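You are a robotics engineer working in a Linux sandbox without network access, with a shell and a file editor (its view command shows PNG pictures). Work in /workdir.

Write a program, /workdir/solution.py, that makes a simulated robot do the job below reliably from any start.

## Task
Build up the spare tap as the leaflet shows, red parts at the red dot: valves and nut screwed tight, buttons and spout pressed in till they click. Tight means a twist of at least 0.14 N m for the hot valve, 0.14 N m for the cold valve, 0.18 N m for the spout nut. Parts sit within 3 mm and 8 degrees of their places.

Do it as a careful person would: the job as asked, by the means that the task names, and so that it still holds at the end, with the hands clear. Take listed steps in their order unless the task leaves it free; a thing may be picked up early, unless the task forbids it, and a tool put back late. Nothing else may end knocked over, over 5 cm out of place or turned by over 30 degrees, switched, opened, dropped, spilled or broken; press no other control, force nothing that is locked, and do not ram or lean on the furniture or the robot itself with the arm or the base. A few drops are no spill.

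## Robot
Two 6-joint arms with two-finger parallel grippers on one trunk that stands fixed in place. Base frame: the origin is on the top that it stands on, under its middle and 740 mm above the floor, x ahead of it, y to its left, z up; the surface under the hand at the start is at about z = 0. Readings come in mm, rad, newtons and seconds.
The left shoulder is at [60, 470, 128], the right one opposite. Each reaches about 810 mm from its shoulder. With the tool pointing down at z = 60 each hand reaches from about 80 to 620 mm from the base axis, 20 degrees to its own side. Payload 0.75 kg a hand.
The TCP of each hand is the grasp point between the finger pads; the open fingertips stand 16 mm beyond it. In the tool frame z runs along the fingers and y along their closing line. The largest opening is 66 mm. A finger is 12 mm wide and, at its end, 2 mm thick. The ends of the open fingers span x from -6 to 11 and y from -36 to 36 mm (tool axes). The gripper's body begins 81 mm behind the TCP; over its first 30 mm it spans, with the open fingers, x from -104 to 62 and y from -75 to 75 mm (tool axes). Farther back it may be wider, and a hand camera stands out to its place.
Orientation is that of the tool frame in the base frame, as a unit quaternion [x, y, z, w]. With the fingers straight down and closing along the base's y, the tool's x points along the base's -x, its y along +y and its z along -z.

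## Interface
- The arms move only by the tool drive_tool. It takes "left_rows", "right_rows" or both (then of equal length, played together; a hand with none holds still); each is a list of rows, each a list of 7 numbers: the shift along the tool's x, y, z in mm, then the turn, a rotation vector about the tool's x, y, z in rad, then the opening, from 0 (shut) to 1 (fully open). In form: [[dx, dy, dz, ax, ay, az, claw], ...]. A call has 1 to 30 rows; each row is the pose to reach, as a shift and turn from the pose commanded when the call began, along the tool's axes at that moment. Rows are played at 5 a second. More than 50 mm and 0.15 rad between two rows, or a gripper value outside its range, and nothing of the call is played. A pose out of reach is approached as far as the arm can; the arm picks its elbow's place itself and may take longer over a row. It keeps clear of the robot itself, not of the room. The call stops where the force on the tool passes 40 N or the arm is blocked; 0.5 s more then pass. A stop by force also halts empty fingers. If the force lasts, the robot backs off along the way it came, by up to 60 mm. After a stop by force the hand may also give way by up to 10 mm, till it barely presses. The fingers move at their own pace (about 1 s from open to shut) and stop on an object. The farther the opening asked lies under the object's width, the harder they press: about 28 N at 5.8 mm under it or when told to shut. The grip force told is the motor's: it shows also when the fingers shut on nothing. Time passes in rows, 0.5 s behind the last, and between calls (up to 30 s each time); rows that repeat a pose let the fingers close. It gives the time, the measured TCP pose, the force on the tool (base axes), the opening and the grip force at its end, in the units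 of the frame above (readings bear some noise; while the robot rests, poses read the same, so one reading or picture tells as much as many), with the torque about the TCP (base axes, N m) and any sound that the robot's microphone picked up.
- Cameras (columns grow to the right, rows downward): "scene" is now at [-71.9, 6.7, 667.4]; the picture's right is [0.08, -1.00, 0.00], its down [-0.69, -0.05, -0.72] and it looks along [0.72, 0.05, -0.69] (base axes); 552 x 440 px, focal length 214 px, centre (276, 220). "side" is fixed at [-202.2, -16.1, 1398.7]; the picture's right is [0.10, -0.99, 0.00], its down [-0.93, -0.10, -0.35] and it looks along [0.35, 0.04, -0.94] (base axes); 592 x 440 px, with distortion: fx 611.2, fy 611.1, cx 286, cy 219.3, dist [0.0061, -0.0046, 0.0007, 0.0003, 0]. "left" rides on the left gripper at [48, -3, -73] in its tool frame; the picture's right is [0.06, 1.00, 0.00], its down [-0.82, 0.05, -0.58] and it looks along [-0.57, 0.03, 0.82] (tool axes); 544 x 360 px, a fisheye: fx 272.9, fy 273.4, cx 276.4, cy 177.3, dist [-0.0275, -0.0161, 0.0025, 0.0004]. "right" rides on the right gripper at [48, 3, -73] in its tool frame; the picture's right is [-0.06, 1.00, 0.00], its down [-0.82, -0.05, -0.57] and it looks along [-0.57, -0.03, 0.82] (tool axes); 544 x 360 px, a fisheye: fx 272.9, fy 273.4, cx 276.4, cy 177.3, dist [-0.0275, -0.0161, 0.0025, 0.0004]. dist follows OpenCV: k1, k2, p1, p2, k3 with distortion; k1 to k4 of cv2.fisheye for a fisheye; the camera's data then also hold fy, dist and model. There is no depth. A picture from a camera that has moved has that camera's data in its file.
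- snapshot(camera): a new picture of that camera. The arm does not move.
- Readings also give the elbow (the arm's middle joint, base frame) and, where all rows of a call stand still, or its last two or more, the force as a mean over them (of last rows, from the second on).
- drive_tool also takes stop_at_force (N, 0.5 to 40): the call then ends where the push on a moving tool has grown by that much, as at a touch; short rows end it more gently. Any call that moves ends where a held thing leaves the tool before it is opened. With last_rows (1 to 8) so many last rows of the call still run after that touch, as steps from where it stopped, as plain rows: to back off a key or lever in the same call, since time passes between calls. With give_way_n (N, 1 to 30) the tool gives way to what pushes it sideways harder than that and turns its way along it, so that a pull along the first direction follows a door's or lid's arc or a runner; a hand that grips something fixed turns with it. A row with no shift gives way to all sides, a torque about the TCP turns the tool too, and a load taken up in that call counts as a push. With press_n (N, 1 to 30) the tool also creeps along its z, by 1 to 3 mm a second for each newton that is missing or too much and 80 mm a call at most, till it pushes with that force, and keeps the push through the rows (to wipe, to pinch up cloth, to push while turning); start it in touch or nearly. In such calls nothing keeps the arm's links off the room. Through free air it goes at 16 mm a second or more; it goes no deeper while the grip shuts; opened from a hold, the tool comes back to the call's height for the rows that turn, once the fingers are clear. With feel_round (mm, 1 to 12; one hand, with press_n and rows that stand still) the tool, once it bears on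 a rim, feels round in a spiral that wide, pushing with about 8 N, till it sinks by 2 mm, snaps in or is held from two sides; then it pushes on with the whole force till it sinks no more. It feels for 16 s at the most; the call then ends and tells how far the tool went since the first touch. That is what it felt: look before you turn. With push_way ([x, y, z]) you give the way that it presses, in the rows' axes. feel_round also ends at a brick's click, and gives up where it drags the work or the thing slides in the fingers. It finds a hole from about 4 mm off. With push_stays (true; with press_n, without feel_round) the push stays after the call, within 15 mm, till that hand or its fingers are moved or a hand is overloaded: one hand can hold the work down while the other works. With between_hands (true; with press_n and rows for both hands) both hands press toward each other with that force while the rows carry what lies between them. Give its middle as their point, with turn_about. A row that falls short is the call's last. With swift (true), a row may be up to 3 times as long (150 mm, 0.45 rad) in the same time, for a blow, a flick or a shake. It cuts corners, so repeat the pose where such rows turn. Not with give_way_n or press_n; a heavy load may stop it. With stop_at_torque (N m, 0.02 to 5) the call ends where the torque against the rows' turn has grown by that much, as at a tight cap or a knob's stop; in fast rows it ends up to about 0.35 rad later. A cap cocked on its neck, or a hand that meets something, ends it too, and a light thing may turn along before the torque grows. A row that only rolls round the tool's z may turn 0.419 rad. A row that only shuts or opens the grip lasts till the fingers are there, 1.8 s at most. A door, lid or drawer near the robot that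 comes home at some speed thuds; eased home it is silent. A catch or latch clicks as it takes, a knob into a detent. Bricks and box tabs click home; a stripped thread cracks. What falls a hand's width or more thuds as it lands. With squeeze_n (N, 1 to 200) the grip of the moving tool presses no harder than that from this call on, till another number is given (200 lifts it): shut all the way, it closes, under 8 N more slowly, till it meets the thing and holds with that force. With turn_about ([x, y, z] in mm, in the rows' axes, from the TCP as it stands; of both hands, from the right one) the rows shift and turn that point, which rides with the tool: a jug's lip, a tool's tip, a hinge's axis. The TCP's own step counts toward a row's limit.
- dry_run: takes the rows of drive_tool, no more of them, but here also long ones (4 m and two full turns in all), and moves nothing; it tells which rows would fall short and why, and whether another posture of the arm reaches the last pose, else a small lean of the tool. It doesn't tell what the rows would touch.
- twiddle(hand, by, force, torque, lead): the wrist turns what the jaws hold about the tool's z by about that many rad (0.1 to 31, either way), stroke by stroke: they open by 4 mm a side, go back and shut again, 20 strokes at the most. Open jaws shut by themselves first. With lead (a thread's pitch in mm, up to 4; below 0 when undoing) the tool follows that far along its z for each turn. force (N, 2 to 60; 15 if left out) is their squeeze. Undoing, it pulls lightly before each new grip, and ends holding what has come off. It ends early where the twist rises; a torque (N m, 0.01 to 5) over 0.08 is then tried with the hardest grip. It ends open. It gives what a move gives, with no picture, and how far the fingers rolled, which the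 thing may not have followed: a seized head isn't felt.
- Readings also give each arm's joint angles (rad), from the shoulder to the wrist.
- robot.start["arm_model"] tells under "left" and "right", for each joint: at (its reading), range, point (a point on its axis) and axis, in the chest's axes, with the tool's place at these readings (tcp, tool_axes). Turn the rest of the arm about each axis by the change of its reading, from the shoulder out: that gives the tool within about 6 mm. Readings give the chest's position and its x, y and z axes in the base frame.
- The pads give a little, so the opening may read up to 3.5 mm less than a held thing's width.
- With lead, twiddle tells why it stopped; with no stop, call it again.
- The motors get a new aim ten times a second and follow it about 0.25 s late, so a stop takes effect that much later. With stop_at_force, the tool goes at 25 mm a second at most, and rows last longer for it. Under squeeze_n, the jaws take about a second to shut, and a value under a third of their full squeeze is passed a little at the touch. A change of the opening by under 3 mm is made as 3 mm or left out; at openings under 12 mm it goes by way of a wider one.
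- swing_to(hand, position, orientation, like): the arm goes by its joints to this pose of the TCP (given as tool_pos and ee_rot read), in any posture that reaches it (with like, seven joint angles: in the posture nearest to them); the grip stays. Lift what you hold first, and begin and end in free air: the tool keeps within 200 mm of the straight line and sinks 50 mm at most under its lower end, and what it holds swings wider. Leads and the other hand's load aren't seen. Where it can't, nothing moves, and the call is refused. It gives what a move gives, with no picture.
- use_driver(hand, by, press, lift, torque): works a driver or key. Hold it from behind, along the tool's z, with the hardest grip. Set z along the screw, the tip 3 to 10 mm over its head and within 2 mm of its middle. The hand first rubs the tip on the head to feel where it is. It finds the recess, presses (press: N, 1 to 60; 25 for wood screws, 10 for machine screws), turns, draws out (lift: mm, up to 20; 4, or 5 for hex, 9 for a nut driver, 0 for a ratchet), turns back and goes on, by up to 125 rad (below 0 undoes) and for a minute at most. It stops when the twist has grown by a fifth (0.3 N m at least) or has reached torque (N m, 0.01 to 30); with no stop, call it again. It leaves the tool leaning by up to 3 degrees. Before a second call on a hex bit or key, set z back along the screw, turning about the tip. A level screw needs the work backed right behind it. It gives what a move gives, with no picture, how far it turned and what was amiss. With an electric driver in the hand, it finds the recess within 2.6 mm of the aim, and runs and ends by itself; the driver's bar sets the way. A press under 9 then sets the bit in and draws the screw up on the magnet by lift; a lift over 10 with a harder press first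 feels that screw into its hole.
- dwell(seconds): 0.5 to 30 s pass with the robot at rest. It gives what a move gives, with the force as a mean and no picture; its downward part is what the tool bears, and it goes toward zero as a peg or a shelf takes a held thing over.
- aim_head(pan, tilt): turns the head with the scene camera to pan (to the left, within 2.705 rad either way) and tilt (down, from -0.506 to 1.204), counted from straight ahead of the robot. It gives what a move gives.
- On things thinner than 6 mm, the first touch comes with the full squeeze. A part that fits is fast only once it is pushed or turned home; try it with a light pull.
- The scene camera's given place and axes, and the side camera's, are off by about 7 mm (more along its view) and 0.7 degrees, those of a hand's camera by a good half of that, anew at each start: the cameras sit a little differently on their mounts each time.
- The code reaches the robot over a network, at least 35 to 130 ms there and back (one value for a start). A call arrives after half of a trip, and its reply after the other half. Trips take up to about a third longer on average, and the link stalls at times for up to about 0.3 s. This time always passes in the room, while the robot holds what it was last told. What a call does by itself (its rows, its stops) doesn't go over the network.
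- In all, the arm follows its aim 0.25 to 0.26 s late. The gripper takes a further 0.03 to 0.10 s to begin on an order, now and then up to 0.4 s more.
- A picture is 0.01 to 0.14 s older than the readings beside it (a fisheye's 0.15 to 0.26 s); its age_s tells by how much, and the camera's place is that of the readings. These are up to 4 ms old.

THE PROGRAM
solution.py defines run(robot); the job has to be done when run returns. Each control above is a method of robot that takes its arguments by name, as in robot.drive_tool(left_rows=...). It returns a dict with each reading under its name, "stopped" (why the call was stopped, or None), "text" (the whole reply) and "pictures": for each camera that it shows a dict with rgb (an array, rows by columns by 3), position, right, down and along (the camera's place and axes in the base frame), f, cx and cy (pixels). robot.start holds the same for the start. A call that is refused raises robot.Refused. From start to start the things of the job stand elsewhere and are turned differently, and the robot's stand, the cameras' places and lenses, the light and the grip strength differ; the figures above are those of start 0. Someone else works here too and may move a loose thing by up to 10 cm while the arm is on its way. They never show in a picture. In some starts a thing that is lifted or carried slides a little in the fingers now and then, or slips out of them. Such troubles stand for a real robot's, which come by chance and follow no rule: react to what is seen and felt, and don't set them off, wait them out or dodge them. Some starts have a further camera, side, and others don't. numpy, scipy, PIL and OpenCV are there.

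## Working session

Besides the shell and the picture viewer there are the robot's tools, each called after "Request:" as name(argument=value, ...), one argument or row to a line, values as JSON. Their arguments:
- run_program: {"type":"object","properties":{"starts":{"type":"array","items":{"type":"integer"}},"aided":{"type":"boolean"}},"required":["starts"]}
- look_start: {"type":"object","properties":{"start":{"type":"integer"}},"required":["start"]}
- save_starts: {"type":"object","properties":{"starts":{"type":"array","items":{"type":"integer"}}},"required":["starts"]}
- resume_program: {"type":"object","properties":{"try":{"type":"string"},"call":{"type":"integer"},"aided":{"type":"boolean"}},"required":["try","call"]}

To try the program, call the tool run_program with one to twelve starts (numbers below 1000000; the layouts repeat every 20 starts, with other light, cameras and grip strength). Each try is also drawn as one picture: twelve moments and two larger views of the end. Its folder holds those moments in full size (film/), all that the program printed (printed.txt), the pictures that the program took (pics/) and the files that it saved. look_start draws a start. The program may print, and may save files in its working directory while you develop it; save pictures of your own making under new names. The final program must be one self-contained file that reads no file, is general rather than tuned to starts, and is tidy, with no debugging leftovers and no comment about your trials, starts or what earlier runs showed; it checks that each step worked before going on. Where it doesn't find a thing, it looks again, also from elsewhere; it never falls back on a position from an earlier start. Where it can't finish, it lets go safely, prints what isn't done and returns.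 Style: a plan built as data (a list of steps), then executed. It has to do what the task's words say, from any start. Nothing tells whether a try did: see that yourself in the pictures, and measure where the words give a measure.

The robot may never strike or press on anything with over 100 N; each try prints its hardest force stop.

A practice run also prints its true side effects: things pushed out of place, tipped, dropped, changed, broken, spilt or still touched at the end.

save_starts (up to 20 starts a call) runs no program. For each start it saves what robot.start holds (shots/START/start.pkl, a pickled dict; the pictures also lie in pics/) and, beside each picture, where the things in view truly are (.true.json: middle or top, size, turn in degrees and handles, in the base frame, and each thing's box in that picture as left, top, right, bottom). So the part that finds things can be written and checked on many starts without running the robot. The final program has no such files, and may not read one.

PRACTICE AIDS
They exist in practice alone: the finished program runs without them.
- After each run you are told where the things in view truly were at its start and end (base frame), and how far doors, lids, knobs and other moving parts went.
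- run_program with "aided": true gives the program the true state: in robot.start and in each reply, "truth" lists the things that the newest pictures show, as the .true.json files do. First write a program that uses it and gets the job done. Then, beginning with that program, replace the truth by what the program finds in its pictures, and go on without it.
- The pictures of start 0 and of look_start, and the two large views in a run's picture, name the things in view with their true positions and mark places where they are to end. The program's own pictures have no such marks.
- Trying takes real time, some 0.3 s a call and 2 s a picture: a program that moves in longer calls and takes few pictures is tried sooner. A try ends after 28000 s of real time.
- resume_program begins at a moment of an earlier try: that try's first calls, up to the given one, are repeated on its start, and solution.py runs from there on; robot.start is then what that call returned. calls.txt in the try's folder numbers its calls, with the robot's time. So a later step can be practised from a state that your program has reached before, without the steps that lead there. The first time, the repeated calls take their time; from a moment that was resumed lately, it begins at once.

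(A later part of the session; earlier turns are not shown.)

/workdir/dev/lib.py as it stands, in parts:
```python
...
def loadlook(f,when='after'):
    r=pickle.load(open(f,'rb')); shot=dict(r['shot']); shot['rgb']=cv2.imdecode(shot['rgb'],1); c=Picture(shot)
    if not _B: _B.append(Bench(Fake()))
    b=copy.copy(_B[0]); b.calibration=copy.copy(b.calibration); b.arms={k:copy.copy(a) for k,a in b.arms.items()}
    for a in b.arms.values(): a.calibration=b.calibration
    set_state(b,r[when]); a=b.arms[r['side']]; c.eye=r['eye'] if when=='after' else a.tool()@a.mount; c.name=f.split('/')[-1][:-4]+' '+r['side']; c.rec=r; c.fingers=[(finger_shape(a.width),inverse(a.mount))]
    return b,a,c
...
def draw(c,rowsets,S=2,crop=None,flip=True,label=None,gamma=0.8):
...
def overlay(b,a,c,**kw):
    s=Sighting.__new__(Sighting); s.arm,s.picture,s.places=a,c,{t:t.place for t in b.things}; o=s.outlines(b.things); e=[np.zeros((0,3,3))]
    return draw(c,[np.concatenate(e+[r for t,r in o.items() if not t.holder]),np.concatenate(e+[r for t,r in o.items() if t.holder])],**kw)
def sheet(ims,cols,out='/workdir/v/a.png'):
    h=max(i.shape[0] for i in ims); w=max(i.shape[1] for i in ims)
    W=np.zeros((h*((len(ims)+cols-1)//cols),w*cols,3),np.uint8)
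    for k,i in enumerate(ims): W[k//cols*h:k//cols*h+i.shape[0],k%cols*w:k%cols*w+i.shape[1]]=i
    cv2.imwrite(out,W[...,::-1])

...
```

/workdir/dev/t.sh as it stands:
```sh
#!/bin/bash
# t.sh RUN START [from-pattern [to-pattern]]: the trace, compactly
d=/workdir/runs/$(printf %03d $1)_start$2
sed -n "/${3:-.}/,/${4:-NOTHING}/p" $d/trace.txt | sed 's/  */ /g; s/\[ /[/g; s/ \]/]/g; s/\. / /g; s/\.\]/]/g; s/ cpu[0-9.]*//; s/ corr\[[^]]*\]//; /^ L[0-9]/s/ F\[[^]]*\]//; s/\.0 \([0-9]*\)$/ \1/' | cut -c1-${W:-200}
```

```bash
cd /workdir && for s in 41 42 44 45; do echo == $s; W=170 dev/t.sh 64 $s "STEP 14" | grep -v "bear\|peck\|trim\|travel" | awk '/PRINT/{n++} {print} n==1{exit}' | tail -9; done; cat src/e_bench.py
```

```text
== 41
 jaws 0 -> 16.0 grip 28.8
 L170 r c603 m0.16 | spout m0.12/94 at[10.9 -0.2 35] tilt[-2.4 0.1] yaw-1 true[-49 0 128] -90 2
 choose_hand 137 right lean78 spare20 own0
 L171 r c605 m0.24 | spout m0.27/205 at[8.1 0.9 35.1] tilt[-1.1 -0.1] yaw1 true[-49 0 128] -90 2
 L172 r c607 m0.21 | spout m0.21/266 at[8.2 0.8 35.4] tilt[-1.1 -0.3] yaw1 true[-49 0 128] -90 2
 jaws 0 -> 17.2 grip 28.7
 [627 drive_tool] heard: snap
 L173 r c635 m0.16 | spout m0.07/92 at[10.7 -0.2 35] tilt[-2.5 -0.1] yaw-1 true[-46 2 129] -92 0
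PRINT spout pressed in: the spout isn't where it was
== 42
 L174 r c664 m0.24 | spout m0.21/211 at[10.1 -1.2 35.7] tilt[-2.5 -0.2] yaw5 true[-50 -3 128] -88 3
 jaws 0 -> 16.0 grip 33.3
 L175 r c672 m0.19 | spout m0.12/141 at[10.1 -0.6 36.4] tilt[-2.9 0.9] yaw4 true[-50 0 128] -90 3
 choose_hand 78 right lean40 spare20 own0
 L176 r c674 m0.24 | spout m0.26/187 at[10.2 -1.4 35.2] tilt[-2.5 0.5] yaw5 true[-50 0 128] -90 3
 L177 r c676 m0.25 | spout m0.21/206 at[10.1 -1.3 35.3] tilt[-2.4 0] yaw5 true[-50 0 128] -90 3
 jaws 0 -> 15.8 grip 33.2
 L178 r c686 m0.18 | spout m0.07/131 at[10 -0.8 35.8] tilt[-2.3 -0] yaw0 true[-49 7 128] -97 2
PRINT spout pressed in: the spout isn't where it was
== 44
 L164 r c557 m0.23 | spout m0.18/235 at[9.8 -0.7 43.6] tilt[-1.1 1.8] yaw-74 hand[39.5 1.2 96.1] true[-14 56 134] -157 4
 L165 r c559 m0.22 | spout m0.19/234 at[9.8 -1.6 41.1] tilt[-1.3 2.1] yaw-74 hand[39.8 0.7 96.2] true[-14 55 132] -157 3
 L166 r c563 m0.16 | spout m0.14/147 at[9.7 -1.6 37.5] tilt[-0.5 2.4] yaw-79 true[-14 55 130] -156 3
 choose_hand 78 right lean40 spare20 own0
 L167 r c565 m0.20 | spout m0.24/206 at[7.7 -1 38.1] tilt[-1 2.4] yaw-74 true[-14 55 130] -156 3
 L168 r c567 m0.17 | spout m0.20/221 at[7.3 -1.4 38.1] tilt[-1.1 2.4] yaw-74 true[-14 55 130] -156 3
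 jaws 0 -> 15.9 grip 32.8
 L169 r c577 m0.13 | spout m0.10/142 at[10.4 -0.5 35.3] tilt[-1.5 -0.9] yaw4 true[-49 -11 128] -80 3
PRINT spout pressed in: the spout isn't where it was
== 45
 L172 r c620 m0.23 | spout m0.17/229 at[9.6 -0.1 80.7] tilt[-0.1 0.1] yaw-45 hand[35.5 0.5 99.2] true[-31 41 174] -135 1
 L173 r c625 m0.23 | spout m0.19/196 at[10.7 -1.1 39.7] tilt[-0.3 0.1] yaw-45 hand[35.5 -0 99.1] true[-30 40 133] -135 1
 L174 r c629 m0.19 | spout m0.18/135 at[10.3 -1 36.6] tilt[-1.9 2.6] yaw-44 true[-32 43 128] -135 2
 choose_hand 73 right lean40 spare20 own0
 L175 r c631 m0.23 | spout m0.26/192 at[5.2 -4.9 35.6] tilt[0.3 3.6] yaw-43 true[-32 43 128] -135 2
 L176 r c633 m0.20 | spout m0.18/211 at[4.8 -5 35.7] tilt[0.3 3.5] yaw-43 true[-32 43 128] -135 2
 jaws 0 -> 15.8 grip 32.9
 L177 r c642 m0.17 | spout m0.10/123 at[10.4 -0.3 36] tilt[-2.1 0.8] yaw1 true[-49 3 129] -92 2
PRINT spout pressed in: the spout isn't where it was


# ---------------------------------------------------------------------------
# The bench: where the things are, kept up to date from the hands' pictures
# ---------------------------------------------------------------------------

# How far a thing may move between two pictures.
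STANDING = spread([0.25, 0.25, 0.05], [0.05, 0.05, 0.1])
FIXTURES = {"board": 0 * STANDING, "body": spread([0.15, 0.15, 0], [0, 0, 0.03])}
IN_HAND = spread([0.03, 0.1, 0.4], [0.4, 0.4, 0.3])
PADS = np.array([2.4, 0, 12])
SWELLING = 0.02
FAIR_MATCH = 0.12
FAINT_MATCH = 0.07


class Thing:
    """A thing's place and doubt are in the board's frame or, while an arm holds it, in that tool's frame.
    Its home is where it was last picked up."""

    def __init__(self, kind, place=None, doubt=None, colour=None):
        self.kind, self.colour, self.solids, self.skin = kind, colour, SHAPES[kind], SKINS[kind]
        self.middle = self.skin.mean(0)
        self.place, self.doubt = place, doubt
        self.holder = self.stand = self.home = None
        self.match = 0.0

    def where(self):
        return self.place if self.holder is None else self.holder.tool() @ self.place

    def hand_to(self, holder):
        place, self.holder = self.where(), holder
        self.place = place if holder is None else inverse(holder.tool()) @ place
        self.doubt = self.loosened(spread([0.35, 0.3, 0.6], [1, 2, 1]), 0)

    def loosened(self, play, kept=1):
        """Its doubt with some play added: about its foot where it stands, and about the pads where it is held."""
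        return kept * self.doubt + (about_point(play, PADS - self.place[:3, 3]) if self.holder else play)


class Sighting:
    """A fit of a hand's camera, and of all things in its view, to one picture."""

    def __init__(self, things, arm, picture, camera_doubt):
        self.arm, self.picture = arm, picture
        picture.fingers = [(finger_shape(arm.width), inverse(arm.mount))]
        self.expected = picture.eye = arm.tool() @ arm.mount
        self.places = {thing: thing.place for thing in things}
        self.doubts = {thing: thing.loosened(IN_HAND if thing.holder else FIXTURES.get(thing.kind, STANDING))
                       for thing in things}
        self.matches, self.samples, self.match, self.camera_doubt = {}, {}, 0.0, camera_doubt
        firm = [thing for thing in things if not thing.holder and np.trace(thing.doubt[:3, :3]) < 5]
        self.search_camera(firm)
        self.search_things([thing for thing in things if thing not in firm])
        self.refine(things, camera_doubt)

    def frame(self, thing):
        if thing.holder is self.arm:
            return self.picture.eye @ inverse(self.arm.mount)
        return thing.holder.tool() if thing.holder else np.eye(4)

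    def where(self, thing):
        return self.frame(thing) @ self.places[thing]

    def scenery(self, but=None):
        return [(thing.solids, self.where(thing)) for thing in self.places if thing is not but]

    def outlines(self, things):
        found = {thing: visible_edges(self.picture, thing.solids, self.where(thing), self.scenery(thing)) for thing in things}
        return {thing: rows for thing, rows in found.items() if len(rows) >= 8}

    def search_camera(self, things):
        rows = np.concatenate([np.zeros((0, 3, 3)), *self.outlines(things).values()])
        if len(rows) >= 30:
            eye = self.expected[:3, 3]
            self.picture.eye = inverse(nudge(search([(self.picture, rows)], eye, self.camera_doubt), eye)) @ self.expected

    def search_things(self, things):
        for thing, rows in self.outlines(things).items():
            axes = turning(self.frame(thing))
            step = search([(self.picture, rows)], self.where(thing)[:3, 3], axes @ self.doubts[thing] @ axes.T)
            self.places[thing] = stepped(self.places[thing], axes.T @ step)

    def refine(self, things, camera_doubt):
        """Fits the poses, and for each part also how much bigger it looks than its shape."""
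        picture = self.picture
        for widths in ((3, 2, 1.3), (1.3, 0.9)):
            outlines = self.outlines(things)
            if not outlines:
                return
            edges, eye = Edges([(picture, np.concatenate(list(outlines.values())))], 7), picture.eye[:3, 3]
            owner = np.repeat(np.arange(len(outlines)), [len(rows) for rows in outlines.values()])
            standing = np.array([thing.holder is not self.arm for thing in outlines])[owner]
            rates = [-edges.rates(eye) * standing[:, None]]
            doubts, back = [camera_doubt], [step_to(picture.eye, self.expected)]
            for i, thing in enumerate(outlines):
                own = edges.rates(self.where(thing)[:3, 3]) * (owner == i)[:, None]
                rates += [own @ turning(self.frame(thing)), own[:, :3] @ (edges.points[owner == i] - eye).mean(0)[:, None]]
                doubts += [self.doubts[thing], 1e-10 if thing.kind in FIXTURES else SWELLING ** 2]
                back += [step_to(self.places[thing], thing.place), [0]]
            rates = np.hstack(rates)
            step, known = settle(edges, rates, np.linalg.inv(block_diag(*doubts)), np.concatenate(back), widths)
            picture.eye = stepped(picture.eye, step[:6])
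            for thing, own in zip(outlines, step[6:].reshape(-1, 7)):
                self.places[thing] = stepped(self.places[thing], own[:6])
        matches, remaining = edges.match(rates @ step), np.linalg.inv(known)
        self.camera_doubt = remaining[:6, :6]
        self.match = matches[standing].sum() / (standing.sum() + 10)
        for i, thing in enumerate(outlines):
            self.doubts[thing] = remaining[7 * i + 6:7 * i + 12, 7 * i + 6:7 * i + 12]
            self.matches[thing], self.samples[thing] = matches[owner == i].mean(), (owner == i).sum()


def find_board(robot):
    """The board's rough pose in the base frame, from the head's camera."""
    shot = robot.start["pictures"]["scene"]
    for pan, tilt in ((0, 0.95), (0.3, 0.85), (-0.3, 0.85), (0, 0.7), (0, 0.8)):
        finds = [locate([Picture(shot)], SHAPES["board"][:1], pose([320, y, 24]), spread([60, 70, 5], [0.5, 0.5, 8]))
                 for y in (0, -60, 60)]
        best = max(finds, key=lambda find: find.match)
        if best.match > 0.24:
            return best.place
        robot.aim_head(pan=pan, tilt=tilt)
        shot = robot.snapshot(camera="scene")["pictures"]["scene"]
    raise Setback("the board isn't in sight")


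class Bench:
    def __init__(self, robot):
        self.robot = robot
        self.calibration = Calibration(inverse(find_board(robot)), spread([8, 8, 6], [0.6, 0.6, 1]))
        self.arms = {side: Arm(robot, side, self.calibration) for side in ("left", "right")}
        self.board = Thing("board", np.eye(4), spread(0.01, 0.001))
        self.body = Thing("body", pose([10, 0, 0]), spread([0.5, 0.5, 0.01], [0.005, 0.005, 0.3]))
        self.things = [self.board, self.body]

    def snapshot(self, arm):
        picture = Picture(self.robot.snapshot(camera=arm.side)["pictures"][arm.side])
        picture.eye = arm.tool() @ arm.mount
        return picture

    def look(self, arm, picture=None):
        """Takes a picture and learns from it where the hand is, and the things that match it."""
        picture = picture or self.snapshot(arm)
        rates = self.calibration.camera_rates(arm)
        for slide in (0, 4, 12):
            doubt = self.calibration.doubt + block_diag(spread([slide, slide, 0], [0, 0, slide / 5]), np.zeros((30, 30)))
            sighting = Sighting(self.things, arm, picture, rates @ doubt @ rates.T)
            if sighting.match > FAIR_MATCH + 0.03 * (slide > 0):
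                self.calibration.doubt = doubt
                self.calibration.learn(rates, step_to(sighting.expected, picture.eye), sighting.camera_doubt)
                break
        else:
            sighting = Sighting(self.things, arm, picture, rates @ self.calibration.doubt @ rates.T)
        for thing in self.things:
            thing.match = sighting.matches.get(thing, 0.0) * (thing.holder is arm or sighting.match > FAIR_MATCH)
            if thing.match > FAINT_MATCH:
                thing.place, thing.doubt = sighting.places[thing], sighting.doubts[thing]
        return sighting
```

```bash
cd /workdir && cat src/b_picture.py
```

```text
# ---------------------------------------------------------------------------
# Pictures, and the fitting of edges to them
# ---------------------------------------------------------------------------

COLOUR_AXES = np.array([[1 / 3, 1 / 3, 1 / 3], [1.0, -1.0, 0.0], [0.35, 0.35, -0.7]], np.float32)
PINHOLE = [1 / 3, 2 / 15, 17 / 315, 62 / 2835]  # the fisheye terms of a lens that bends nothing
STEP = 0.5  # px between the samples across an edge
SCATTER = np.random.default_rng(0).standard_normal((120000, 6))
Find = namedtuple("Find", "place match samples doubt")


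class Picture:
    """A camera's picture. eye is the camera's pose, at first as the robot tells it; fingers is what rides along in
    front of it, as pairs of solids and their place in its frame; change is how new each pixel is, from 0 to 1."""

    def __init__(self, shot):
        self.rgb = np.ascontiguousarray(shot["rgb"], np.uint8)
        self.focal = np.array([shot["f"], shot.get("fy", shot["f"])])
        self.centre = np.array([shot["cx"], shot["cy"]])
        self.bending = [*shot.get("dist", PINHOLE)[::-1], 1]
        axes = np.array([shot["right"], shot["down"], shot["along"]], float).T
        self.eye = pose(shot["position"], Rotation.from_matrix(axes).as_matrix())
        self.smooth = cv2.GaussianBlur(self.rgb.astype(np.float32), (0, 0), 0.6)
        self.tone = self.toned(self.smooth)
        self.fingers, self.change, self.maps = [], np.ones(self.rgb.shape[:2], np.float32), {}

    def toned(self, image):
        """Brightness and two hues, on a scale that a shadow only shifts."""
        return np.log(np.float32(image) + 0.2 * np.median(self.smooth) + 5) @ COLOUR_AXES.T

    def pixels(self, points):
        seen = (points - self.eye[:3, 3]) @ self.eye[:3, :3]
        off = np.hypot(seen[..., :1], seen[..., 1:2]) + 1e-9
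        angle = np.arctan2(off, seen[..., 2:])
        bent = angle * np.polyval(self.bending, np.minimum(angle, 1.3) ** 2)
        return seen[..., :2] * (bent / off) * self.focal + self.centre

    def rays(self, pixels):
        flat = (np.asarray(pixels, float) - self.centre) / self.focal
        angle = off = np.linalg.norm(flat, axis=-1, keepdims=True) + 1e-9
        for _ in range(8):
            angle = off / np.polyval(self.bending, np.minimum(angle, 1.3) ** 2)
        return np.concatenate([flat * np.sin(angle) / off, np.cos(angle)], -1) @ self.eye[:3, :3].T

    def inside(self, pixels, margin=3):
        u, v = pixels[..., 0], pixels[..., 1]
        height, width = self.rgb.shape[:2]
        return ((u >= margin) & (u < width - 1 - margin) & (v >= margin) & (v < height - 1 - margin)
                & (np.hypot(u - self.centre[0], v - self.centre[1]) < 0.93 * self.focal[0]))

    def edge_maps(self, blur):
        """For each of eight directions across an edge, how strong such an edge is near each pixel."""
        if blur not in self.maps:
            gx, gy = (cv2.Sobel(self.tone, cv2.CV_32F, *d, scale=1 / 8) for d in ((1, 0), (0, 1)))
            slope = [np.linalg.norm(float(np.cos(a)) * gx + float(np.sin(a)) * gy, axis=-1)
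                     for a in np.arange(8) * np.pi / 8]
            maps, weight = [], 0.3 + 0.7 * cv2.dilate(self.change, np.ones((5, 5)))
            for k in range(8):
                own = np.maximum(slope[k] - 1.3 * slope[k - 4] - 0.006, 0)
                near = cv2.GaussianBlur(weight * own / (own + 0.04), (0, 0), blur)
                maps.append(near - cv2.GaussianBlur(near, (0, 0), 4 * blur))
            self.maps[blur] = np.array(maps) * (1 + blur)
        return self.maps[blur]

    def sample(self, pixels, image=None):
        pixels = np.asarray(pixels, np.float32)
        return cv2.remap(self.tone if image is None else image, pixels[..., 0], pixels[..., 1],
                         cv2.INTER_LINEAR, borderMode=cv2.BORDER_REPLICATE)

    def nearest(self, pixels):
        """The rows and the columns that are nearest to these pixels."""
        u, v = np.moveaxis(np.clip(np.round(pixels).astype(int), 0, np.array(self.rgb.shape[1::-1]) - 1), -1, 0)
        return v, u

    def compare(self, earlier):
        """Marks as new what neither an earlier picture from about the same place shows, nor is plain background."""
        eye, rays = self.eye[:3, 3], self.rays(np.indices(self.rgb.shape[1::-1]).T)
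        old = earlier.sample(earlier.pixels(eye + rays * (20 - eye[2]) / np.minimum(rays[..., 2:], -0.1)))
        old += np.median(self.tone - old, axis=(0, 1))
        new = np.linalg.norm(self.tone - np.clip(self.tone, cv2.erode(old, None), cv2.dilate(old, None)), axis=-1)
        odd = np.linalg.norm(self.tone - self.toned(cv2.medianBlur(self.rgb, 71)), axis=-1)
        self.change = np.clip(np.minimum(new, cv2.dilate(odd, np.ones((5, 5)))) / 0.2 - 0.3, 0, 1)
        self.maps = {}


def in_sight(picture, points, scenery):
    """Which points are in the picture and not hidden by the fingers or the scenery's pairs of solids and place."""
    seen = picture.inside(picture.pixels(points))
    for solids, place in [*[(solids, picture.eye @ place) for solids, place in picture.fingers], *scenery]:
        seen[seen] = ~hidden_by(solids, place, picture.eye[:3, 3], points[seen])
    return seen


def visible_edges(picture, solids, place, scenery, spacing=0.012):
    rows = edges_of(solids, place, picture.eye[:3, 3], spacing)
    return rows[in_sight(picture, rows[:, 0] + 0.25 * rows[:, 2], [(solids, place), *scenery])]


def showings(pictures, solids, place, scenery=(), spacing=0.012):
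    """Pairs of a picture that shows the solids, and the samples of their edges in it."""
    shown = [(picture, visible_edges(picture, solids, place, scenery, spacing)) for picture in pictures]
    return [(picture, rows) for picture, rows in shown if len(rows) >= 8]


def pixel_rates(picture, points, about):
    """How far each point goes in the picture for each of the six parts of a small motion about a place."""
    ways = [np.broadcast_to(axis, points.shape) for axis in (X, Y, Z)]
    ways += [np.cross(axis, points - about) for axis in (X, Y, Z)]
    return (picture.pixels(points + 1e-4 * np.array(ways)) - picture.pixels(points)).transpose(1, 2, 0) / 1e-4


class Edges:
    """Edge samples in pictures: how strong an edge there is at each offset across them."""

    def __init__(self, shown, reach, image=None):
        self.offsets = np.arange(-reach, reach + STEP / 2, STEP)
        self.points = np.concatenate([rows[:, 0] for _, rows in shown])
        tones, ways = [], []
        for picture, rows in shown:
            at = picture.pixels(rows[:, 0])
            lengthwise = unit(picture.pixels(rows[:, 0] + 0.05 * rows[:, 1]) - at)
            across = lengthwise[:, ::-1] * [1, -1]
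            spots = at[:, None] + np.r_[-reach - STEP, self.offsets, reach + STEP][:, None] * across[:, None]
            tones.append(sum(picture.sample(spots + k * lengthwise[:, None], image) for k in (-1.2, 0, 1.2)) / 3)
            ways.append((pixel_rates(picture, rows[:, 0], Z)[..., :3] * across[..., None]).sum(1))
        tone, self.ways = np.concatenate(tones), np.concatenate(ways)
        slope = np.linalg.norm(tone[:, 2:] - tone[:, :-2], axis=-1) / (2 * STEP)
        strength = slope / (slope + 0.06)
        peak = np.maximum(strength - gaussian_filter1d(strength, 2.5 / STEP, axis=1, mode="nearest"), 0)
        self.strength = peak / (peak + 0.12)

    def rates(self, about):
        """How far each sample goes across its edge for each of the six parts of a small motion about a place."""
        return np.hstack([self.ways, np.cross(self.points - about, self.ways)])

    def match(self, shifts):
        """How much stronger an edge each sample meets after its shift than it would by chance."""
        weight = np.exp(-0.5 * ((self.offsets - shifts[:, None]) / 0.7) ** 2)
        return (self.strength * weight).sum(1) / (0.7 / STEP * np.sqrt(2 * np.pi)) - self.strength.mean(1)

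    def pull(self, shifts, width):
        """Where the edges near these shifts lie, and how much each of them counts."""
        weight = self.strength ** 2 * np.exp(-0.5 * ((self.offsets - shifts[:, None]) / width) ** 2)
        mass = weight.sum(1)
        return (weight @ self.offsets + 1e-9 * shifts) / (mass + 1e-9), mass / (mass + 0.25)


def settle(edges, rates, prior, expected, widths):
    """The small motion that lays the samples on the picture's edges, and its information matrix.

    prior is the information matrix of the expected motion; widths is the narrowing reach of the pull.
    """
    step = np.zeros(len(prior))
    for width in widths:
        for _ in range(4):
            aims, weight = edges.pull(rates @ step, width)
            weighted = rates.T * weight / (2.0 * width) ** 2
            known = weighted @ rates + prior
            step = np.linalg.solve(known, weighted @ aims + prior @ expected)
    return step, known


def sweep(shown, about, steps, blur):
    """How well the edge samples lie on their pictures' edges after each of many motions."""
    scores, count = np.zeros(len(steps)), sum(len(rows) for _, rows in shown)
    turns = Rotation.from_rotvec(steps[:, 3:]).as_matrix().transpose(0, 2, 1)
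    for picture, rows in shown:
        points, tangents, _ = rows[::1 + count // 200].transpose(1, 0, 2)
        way = picture.pixels(points + 0.05 * tangents) - picture.pixels(points)
        kind = np.round(np.arctan2(-way[:, 0], way[:, 1]) / np.pi * 8).astype(int) % 8
        for some in np.array_split(np.arange(len(steps)), 1 + len(steps) * len(points) // 100000):
            pixels = picture.pixels((points - about) @ turns[some] + about + steps[some, None, :3])
            met = picture.edge_maps(blur)[(kind, *picture.nearest(pixels))] * picture.inside(pixels)
            scores[some] += met.mean(1) * len(rows) / count
    return scores


def search(shown, about, doubt):
    """The motion, out of those with the covariance doubt, that lays the samples best on the edges."""
    root = np.linalg.cholesky(doubt)
    rates = np.concatenate([pixel_rates(picture, rows[:, 0], about) for picture, rows in shown])
    blurred = np.sqrt(((rates @ root) ** 2).sum((1, 2)).mean())
    best, reach = np.zeros((1, 6)), 1.3
    while blurred * reach > 1.5:
        blur = 3 if blurred * reach > 12 else 2 if blurred * reach > 5 else 1
        count = int(np.clip(25 * (blurred * reach) ** 2, 800, len(SCATTER)))
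        tried = np.resize(best, (count, 6)) + reach * SCATTER[:count]
        scores = sweep(shown, about, tried @ root.T, blur) * np.exp(-0.008 * (tried ** 2).sum(1))
        best, reach = tried[np.argsort(-scores)[:count // 150]], 0.35 * reach
    return root @ best[0]


def locate(pictures, solids, place, doubt, scenery=()):
    """The place near a given one where the pictures show the solids, and how well and with how many samples."""
    start, shown = place, showings(pictures, solids, place, scenery)
    if shown:
        place = stepped(place, search(shown, place[:3, 3], doubt))
        shown = showings(pictures, solids, place, scenery)
    if not shown:
        return Find(start, 0.0, 0, doubt)
    edges = Edges(shown, 7)
    rates = edges.rates(place[:3, 3])
    step, known = settle(edges, rates, np.linalg.inv(doubt), step_to(place, start), (2, 1.3, 0.9))
    return Find(stepped(place, step), edges.match(rates @ step).mean(), len(rates), np.linalg.inv(known))
```

```bash
cd /workdir/dev && export OMP_NUM_THREADS=1 OPENBLAS_NUM_THREADS=1 && cat vl.py lib.py; cat ../src/c_kit.py
```

```text
"""view looks: vl.py run idx... [-c cols] [-s scale] [--crop x0 y0 x1 y1] [-n no overlay]"""
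import argparse
from lib import *
p=argparse.ArgumentParser(); p.add_argument('run'); p.add_argument('idx',nargs='*'); p.add_argument('-c',type=int,default=3); p.add_argument('-s',type=float,default=1.0)
p.add_argument('--crop',nargs=4,type=int); p.add_argument('-n',action='store_true'); p.add_argument('-b',action='store_true'); p.add_argument('-z',action='store_true'); A=p.parse_args()
d=glob.glob(f'/workdir/runs/{int(A.run.split("_")[0]):03d}_start'+(A.run.split('_')[1] if '_' in A.run else '*'))[0]; idx=[]
for s in A.idx: idx+=list(range(int(s.split('-')[0]),int(s.split('-')[-1])+1))
if A.z: A.crop=A.crop or (180,20,370,210); A.s=A.s if A.s!=1 else 2
ims=[]
for i in idx:
    b,a,c=loadlook(f'{d}/L{i:03d}.pkl','before' if A.b else 'after')
    ims.append(draw(c,[],S=A.s,crop=A.crop) if A.n else overlay(b,a,c,S=A.s,crop=A.crop))
sheet(ims,A.c)
import glob,pickle,sys,os,time
_src=''.join(open(f).read() for f in sorted(glob.glob('/workdir/src/[a-y]_*.py')))+open('/workdir/dev/devfoot.py').read()
open('/tmp/_all.py','w').write(_src)
exec(compile(_src,'/tmp/_all.py','exec'))
Bench.look=_look
class Fake:
    Refused=Exception
    def __init__(s,n=0): s.start=pickle.load(open(f'/workdir/shots/{n}/start.pkl','rb'))
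_B=[]
def loadlook(f,when='after'):
    r=pickle.load(open(f,'rb')); shot=dict(r['shot']); shot['rgb']=cv2.imdecode(shot['rgb'],1); c=Picture(shot)
    if not _B: _B.append(Bench(Fake()))
    b=copy.copy(_B[0]); b.calibration=copy.copy(b.calibration); b.arms={k:copy.copy(a) for k,a in b.arms.items()}
    for a in b.arms.values(): a.calibration=b.calibration
    set_state(b,r[when]); a=b.arms[r['side']]; c.eye=r['eye'] if when=='after' else a.tool()@a.mount; c.name=f.split('/')[-1][:-4]+' '+r['side']; c.rec=r; c.fingers=[(finger_shape(a.width),inverse(a.mount))]
    return b,a,c
def loadsnap(f):
    r=pickle.load(open(f,'rb')); h=list(r['pictures'])[0]; c=Picture(r['pictures'][h]); c.truth=r.get('truth'); c.state=r.get('state'); c.hand=h; c.name=f.split('/')[-1][:-4]
    c.told=c.eye.copy()
    return c
def toolpose(st,h): return pose(st[h+'_tool_pos'],Rotation.from_quat(st[h+'_ee_rot']).as_matrix())
def draw(c,rowsets,S=2,crop=None,flip=True,label=None,gamma=0.8):
    rgb=(255*(c.rgb/255.)**gamma).astype(np.uint8)
    im=cv2.resize(rgb,None,fx=S,fy=S,interpolation=cv2.INTER_CUBIC)
    cols=[(0,255,0),(255,0,255),(0,255,255),(255,255,0)]
    for k,rows in enumerate(rowsets):
        P=rows[:,0] if rows.ndim==3 else rows
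        for u in (c.pixels(P)+0.5)*S-0.5:
            if abs(u).max()<5000: cv2.circle(im,tuple(np.round(u*8).astype(int)),7 if S>2 else 4,cols[k%4],-1,cv2.LINE_AA,3)
    if crop: im=im[int(crop[1]*S):int(crop[3]*S),int(crop[0]*S):int(crop[2]*S)]
    im=np.ascontiguousarray(im[::-1,::-1] if flip else im)
    cv2.putText(im,label or getattr(c,'name',''),(3,14),0,0.45,(255,255,0),1,cv2.LINE_AA)
    return im
def overlay(b,a,c,**kw):
    s=Sighting.__new__(Sighting); s.arm,s.picture,s.places=a,c,{t:t.place for t in b.things}; o=s.outlines(b.things); e=[np.zeros((0,3,3))]
    return draw(c,[np.concatenate(e+[r for t,r in o.items() if not t.holder]),np.concatenate(e+[r for t,r in o.items() if t.holder])],**kw)
def sheet(ims,cols,out='/workdir/v/a.png'):
    h=max(i.shape[0] for i in ims); w=max(i.shape[1] for i in ims)
    W=np.zeros((h*((len(ims)+cols-1)//cols),w*cols,3),np.uint8)
    for k,i in enumerate(ims): W[k//cols*h:k//cols*h+i.shape[0],k%cols*w:k%cols*w+i.shape[1]]=i
    cv2.imwrite(out,W[...,::-1])

def viewof(f):
    b,a,c=loadlook(f); return b,c


# ---------------------------------------------------------------------------
# The shapes of the kit. A part's origin is the middle of its foot; the
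# board's is the middle of its top, and the body's lies under its middle port.
# ---------------------------------------------------------------------------

RIM, FOOT = 2.0, 0.5  # a shiny foot shows no rim on the ground that it mirrors
BOARD, TABLE = (140, 339.5), -24.0  # half the board's size, and the height of the table under it
PORT_Y, DOT_Y = 75.0, 43.0
SPOUT_RADIUS, SPOUT_BEND, SPOUT_STEM = 8.0, 55.0, 125.0


def disc(middle, facing, radius):
    return Turned([(0, -0.5), (radius, -0.5), (radius, 0, RIM), (0, 0)], along(middle, facing))


def board_shape():
    solids = [box(-BOARD[0], BOARD[0], -BOARD[1], BOARD[1], TABLE, -1.1, uprights=False),
              box(-26.3, -9.5, -106.9, 106.9, 0, 15.6)]
    for side in (1, -1):
        solids += [box(-9.5, 46, 94.6 * side, 106.9 * side, 0, 15.6), box(24.5, 43.7, 22.3 * side, 49.8 * side, 0, 26.1)]
    return solids


def body_shape():
    solids = [Turned([(0, 0), (15, 0), (14.7, 63), (14.7, 64, RIM), (10, 64), (9, 61, RIM), (9, 40), (0, 40)]),
              rod([0, -PORT_Y, 20], [0, PORT_Y, 20], 13.9)]
    for side in (1, -1):
        port = side * PORT_Y * Y
        solids += [
            Turned([(0, 0), (19.1, 0), (19.1, 58.1, RIM), (15, 57.8, RIM), (15, 56), (11, 56), (10.3, 54.9, RIM),
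                    (10.3, 30), (0, 30)], pose(port)),
            Turned([(0, 15), (11, 15), (11, 32), (17, 32), (17, 46), (13, 46), (23.5, 62), (23.5, 66), (10, 66),
                    (10, 72), (0, 72)], along(port + 20 * Z, X), outline=False),
            disc(port + [-18.4, 0, 39.8], -X, 5.8), disc([0, DOT_Y * side, 33.9], Z, 4.1)]
    return solids


def valve_shape():
    corners = np.arange(6) * np.pi / 3
    return [Turned([(0, 0), (10, 0, FOOT), (10, 10.2), (14.1, 10.2), (14.1, 11.7, RIM), (10.4, 11.7), (10.3, 27),
                    (10.4, 37.6, RIM), (8.5, 39.5), (3.7, 39.5), (3.7, 63), (3, 63), (3, 69), (0, 69)]),
            prism(list(zip(13.85 * np.cos(corners), 13.85 * np.sin(corners))), 11.7, 27)]


def head_shape():
    solids = [Turned([(4, 0, FOOT), (11, 0, FOOT), (11, 16.4), (11.6, 17.4, RIM), (4.35, 18.3, RIM)], outline=False)]
    for way in (X, Y, -X, -Y):
        solids += [rod(10 * way + 13.1 * Z, 20.8 * way + 13.1 * Z, 3.2), Ball(24.3 * way + 13.1 * Z, 4.45)]
    return solids


def spout_shape():
    """The neck bends toward -x."""
    bend = [[SPOUT_BEND * (np.cos(a) - 1), 0, SPOUT_STEM + SPOUT_BEND * np.sin(a)] for a in np.linspace(0, np.pi, 13)]
    outlet = Turned([(0, 0), (9.8, 0, RIM), (9.8, 15), (0, 15)], pose([-2 * SPOUT_BEND, 0, SPOUT_STEM - 6]))
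    stem = Turned([(0, 0), (SPOUT_RADIUS, 0, RIM), (SPOUT_RADIUS, 126, RIM), (SPOUT_RADIUS, 126.1), (0, 126.1)])
    return [stem, outlet] + [rod(a, b, SPOUT_RADIUS) for a, b in zip(bend, bend[1:])]


SHAPES = {
    "board": board_shape(),
    "body": body_shape(),
    "jumper": [Turned([(0, 0), (9.05, 0), (9.05, 1, RIM), (9.3, 5.7, RIM), (3.9, 5.7), (3.9, 33.8, RIM), (3, 35.2, RIM),
                       (0, 35.2)])],
    "washer": [Turned([(10.7, 0), (14.5, 0, RIM), (14.7, 2.3, RIM), (10.7, 2.3, RIM)])],
    "valve": valve_shape(),
    "seal": [Turned([(8.5, 0.5), (11, 0), (12.5, 1.8, RIM), (11, 3.6), (9, 3.6), (8.3, 2, RIM)], outline=False)],
    "nut": [Turned([(14.5, 0, FOOT), (17.6, 0, FOOT), (17.9, 15.6, RIM), (16.3, 18.2, RIM), (10.6, 18.4, RIM),
                    (8.7, 16, RIM), (14.5, 14)])],
    "shroud": [Turned([(16, 0, FOOT), (19.05, 0, FOOT), (19.05, 30.9, RIM), (15.9, 34.5, RIM), (4.6, 34.3, RIM)])],
    "head": head_shape(),
    "button": [Turned([(0, 7), (3.7, 7), (3.7, 0, FOOT), (8.7, 0), (8.7, 0.4, RIM), (8.95, 9.9, RIM), (7.5, 11.5, FOOT),
                       (0, 11.5)])],
    "spout": spout_shape(),
}

# The stands that some parts come on: the height of the part's foot, and the stand's radius and height.
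Stand = namedtuple("Stand", "rest radius height")
STANDS = {"washer": Stand(10, 9, 13), "seal": Stand(10, 7, 14), "valve": Stand(1, 24, 11), "spout": Stand(1, 23, 32)}
SHAPES.update({f"{kind} stand": [rod(0 * Z, stand.height * Z, stand.radius, outline=False)] for kind, stand in STANDS.items()})
SKINS = {kind: np.concatenate([apply(solid.frame, solid.skin()) for solid in solids]) for kind, solids in SHAPES.items()}

# Where red or blue shows: the radius and the height of a ring.
PAINT = {"valve": (7, 39.5), "button": (4, 11.5), "dot": (2, 33.9)}

# A finger's outline as the hand's camera sees it; y counts from the finger's tip.
FINGER_LINES = np.array([
    [(7.8, 0.08, 15.7), (-1.7, 0.08, 15.5)], [(-3.15, 0.45, 11.15), (-22.05, 5.63, -41.7)],
    [(9.0, 1.55, 13.6), (15.85, 16.2, -20.65)], [(11.75, 5.8, -45.6), (18.25, 6.65, -52.55)],
    [(15.75, 7.6, -56.3), (5.1, 7.2, -56.5)], [(7.05, 4.2, -26.9), (8.85, 6.45, -40.15)]])
FINGER_BLOCKS = [
    [(9.4, -0.6, 16.7), (-3.1, -0.6, 16.7), (9.4, 1.5, 16.7), (-3.1, 1.5, 16.7), (21, 4, -39), (21, 26, -39),
     (-32, 7, -67), (-32, 36, -67), (19, 7, -67)],
    [(x, y, z) for x, z in ((18, -36), (26, -41), (29, -49), (26, -57), (19, -62), (19, -90), (7, -90), (7, -36))
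     for y in (4, 36)]]


def finger_shape(opening):
    return [Block((np.array(corners) + Y * opening / 2) * [1, side, 1]) for corners in FINGER_BLOCKS for side in (1, -1)]


def finger_edges(opening):
    lines = [(line + Y * opening / 2) * [1, side, 1] for line in FINGER_LINES for side in (1, -1)]
    return np.vstack([line_samples(a, b, np.zeros(3), np.array([48, 0, -73]), 0.015) for a, b in lines]).reshape(-1, 3, 3)
```

```bash
cd /workdir/dev && export OMP_NUM_THREADS=1 OPENBLAS_NUM_THREADS=1 && cat > vm.py <<'E'
"""view looks from several runs: vm.py 64_41:173 64_42:178 ... [-n] [-s S] [-c C]"""
import argparse
from lib import *
p=argparse.ArgumentParser(); p.add_argument('items',nargs='*'); p.add_argument('-c',type=int,default=2); p.add_argument('-s',type=float,default=1.4)
p.add_argument('--crop',nargs=4,type=int); p.add_argument('-n',action='store_true'); p.add_argument('-b',action='store_true'); A=p.parse_args()
ims=[]
for it in A.items:
    r,idx=it.split(':'); d='/workdir/runs/%03d_start%s'%(int(r.split('_')[0]),r.split('_')[1])
    for s in idx.split(','):
      for i in range(int(s.split('-')[0]),int(s.split('-')[-1])+1):
        b,a,c=loadlook(f'{d}/L{i:03d}.pkl','before' if A.b else 'after'); c.name=r+' '+c.name
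        ims.append(draw(c,[],S=A.s,crop=A.crop) if A.n else overlay(b,a,c,S=A.s,crop=A.crop))
sheet(ims,A.c)
E
python3 vm.py 64_41:173 64_42:178 64_44:169 64_45:177
```

```text
(no output)
```

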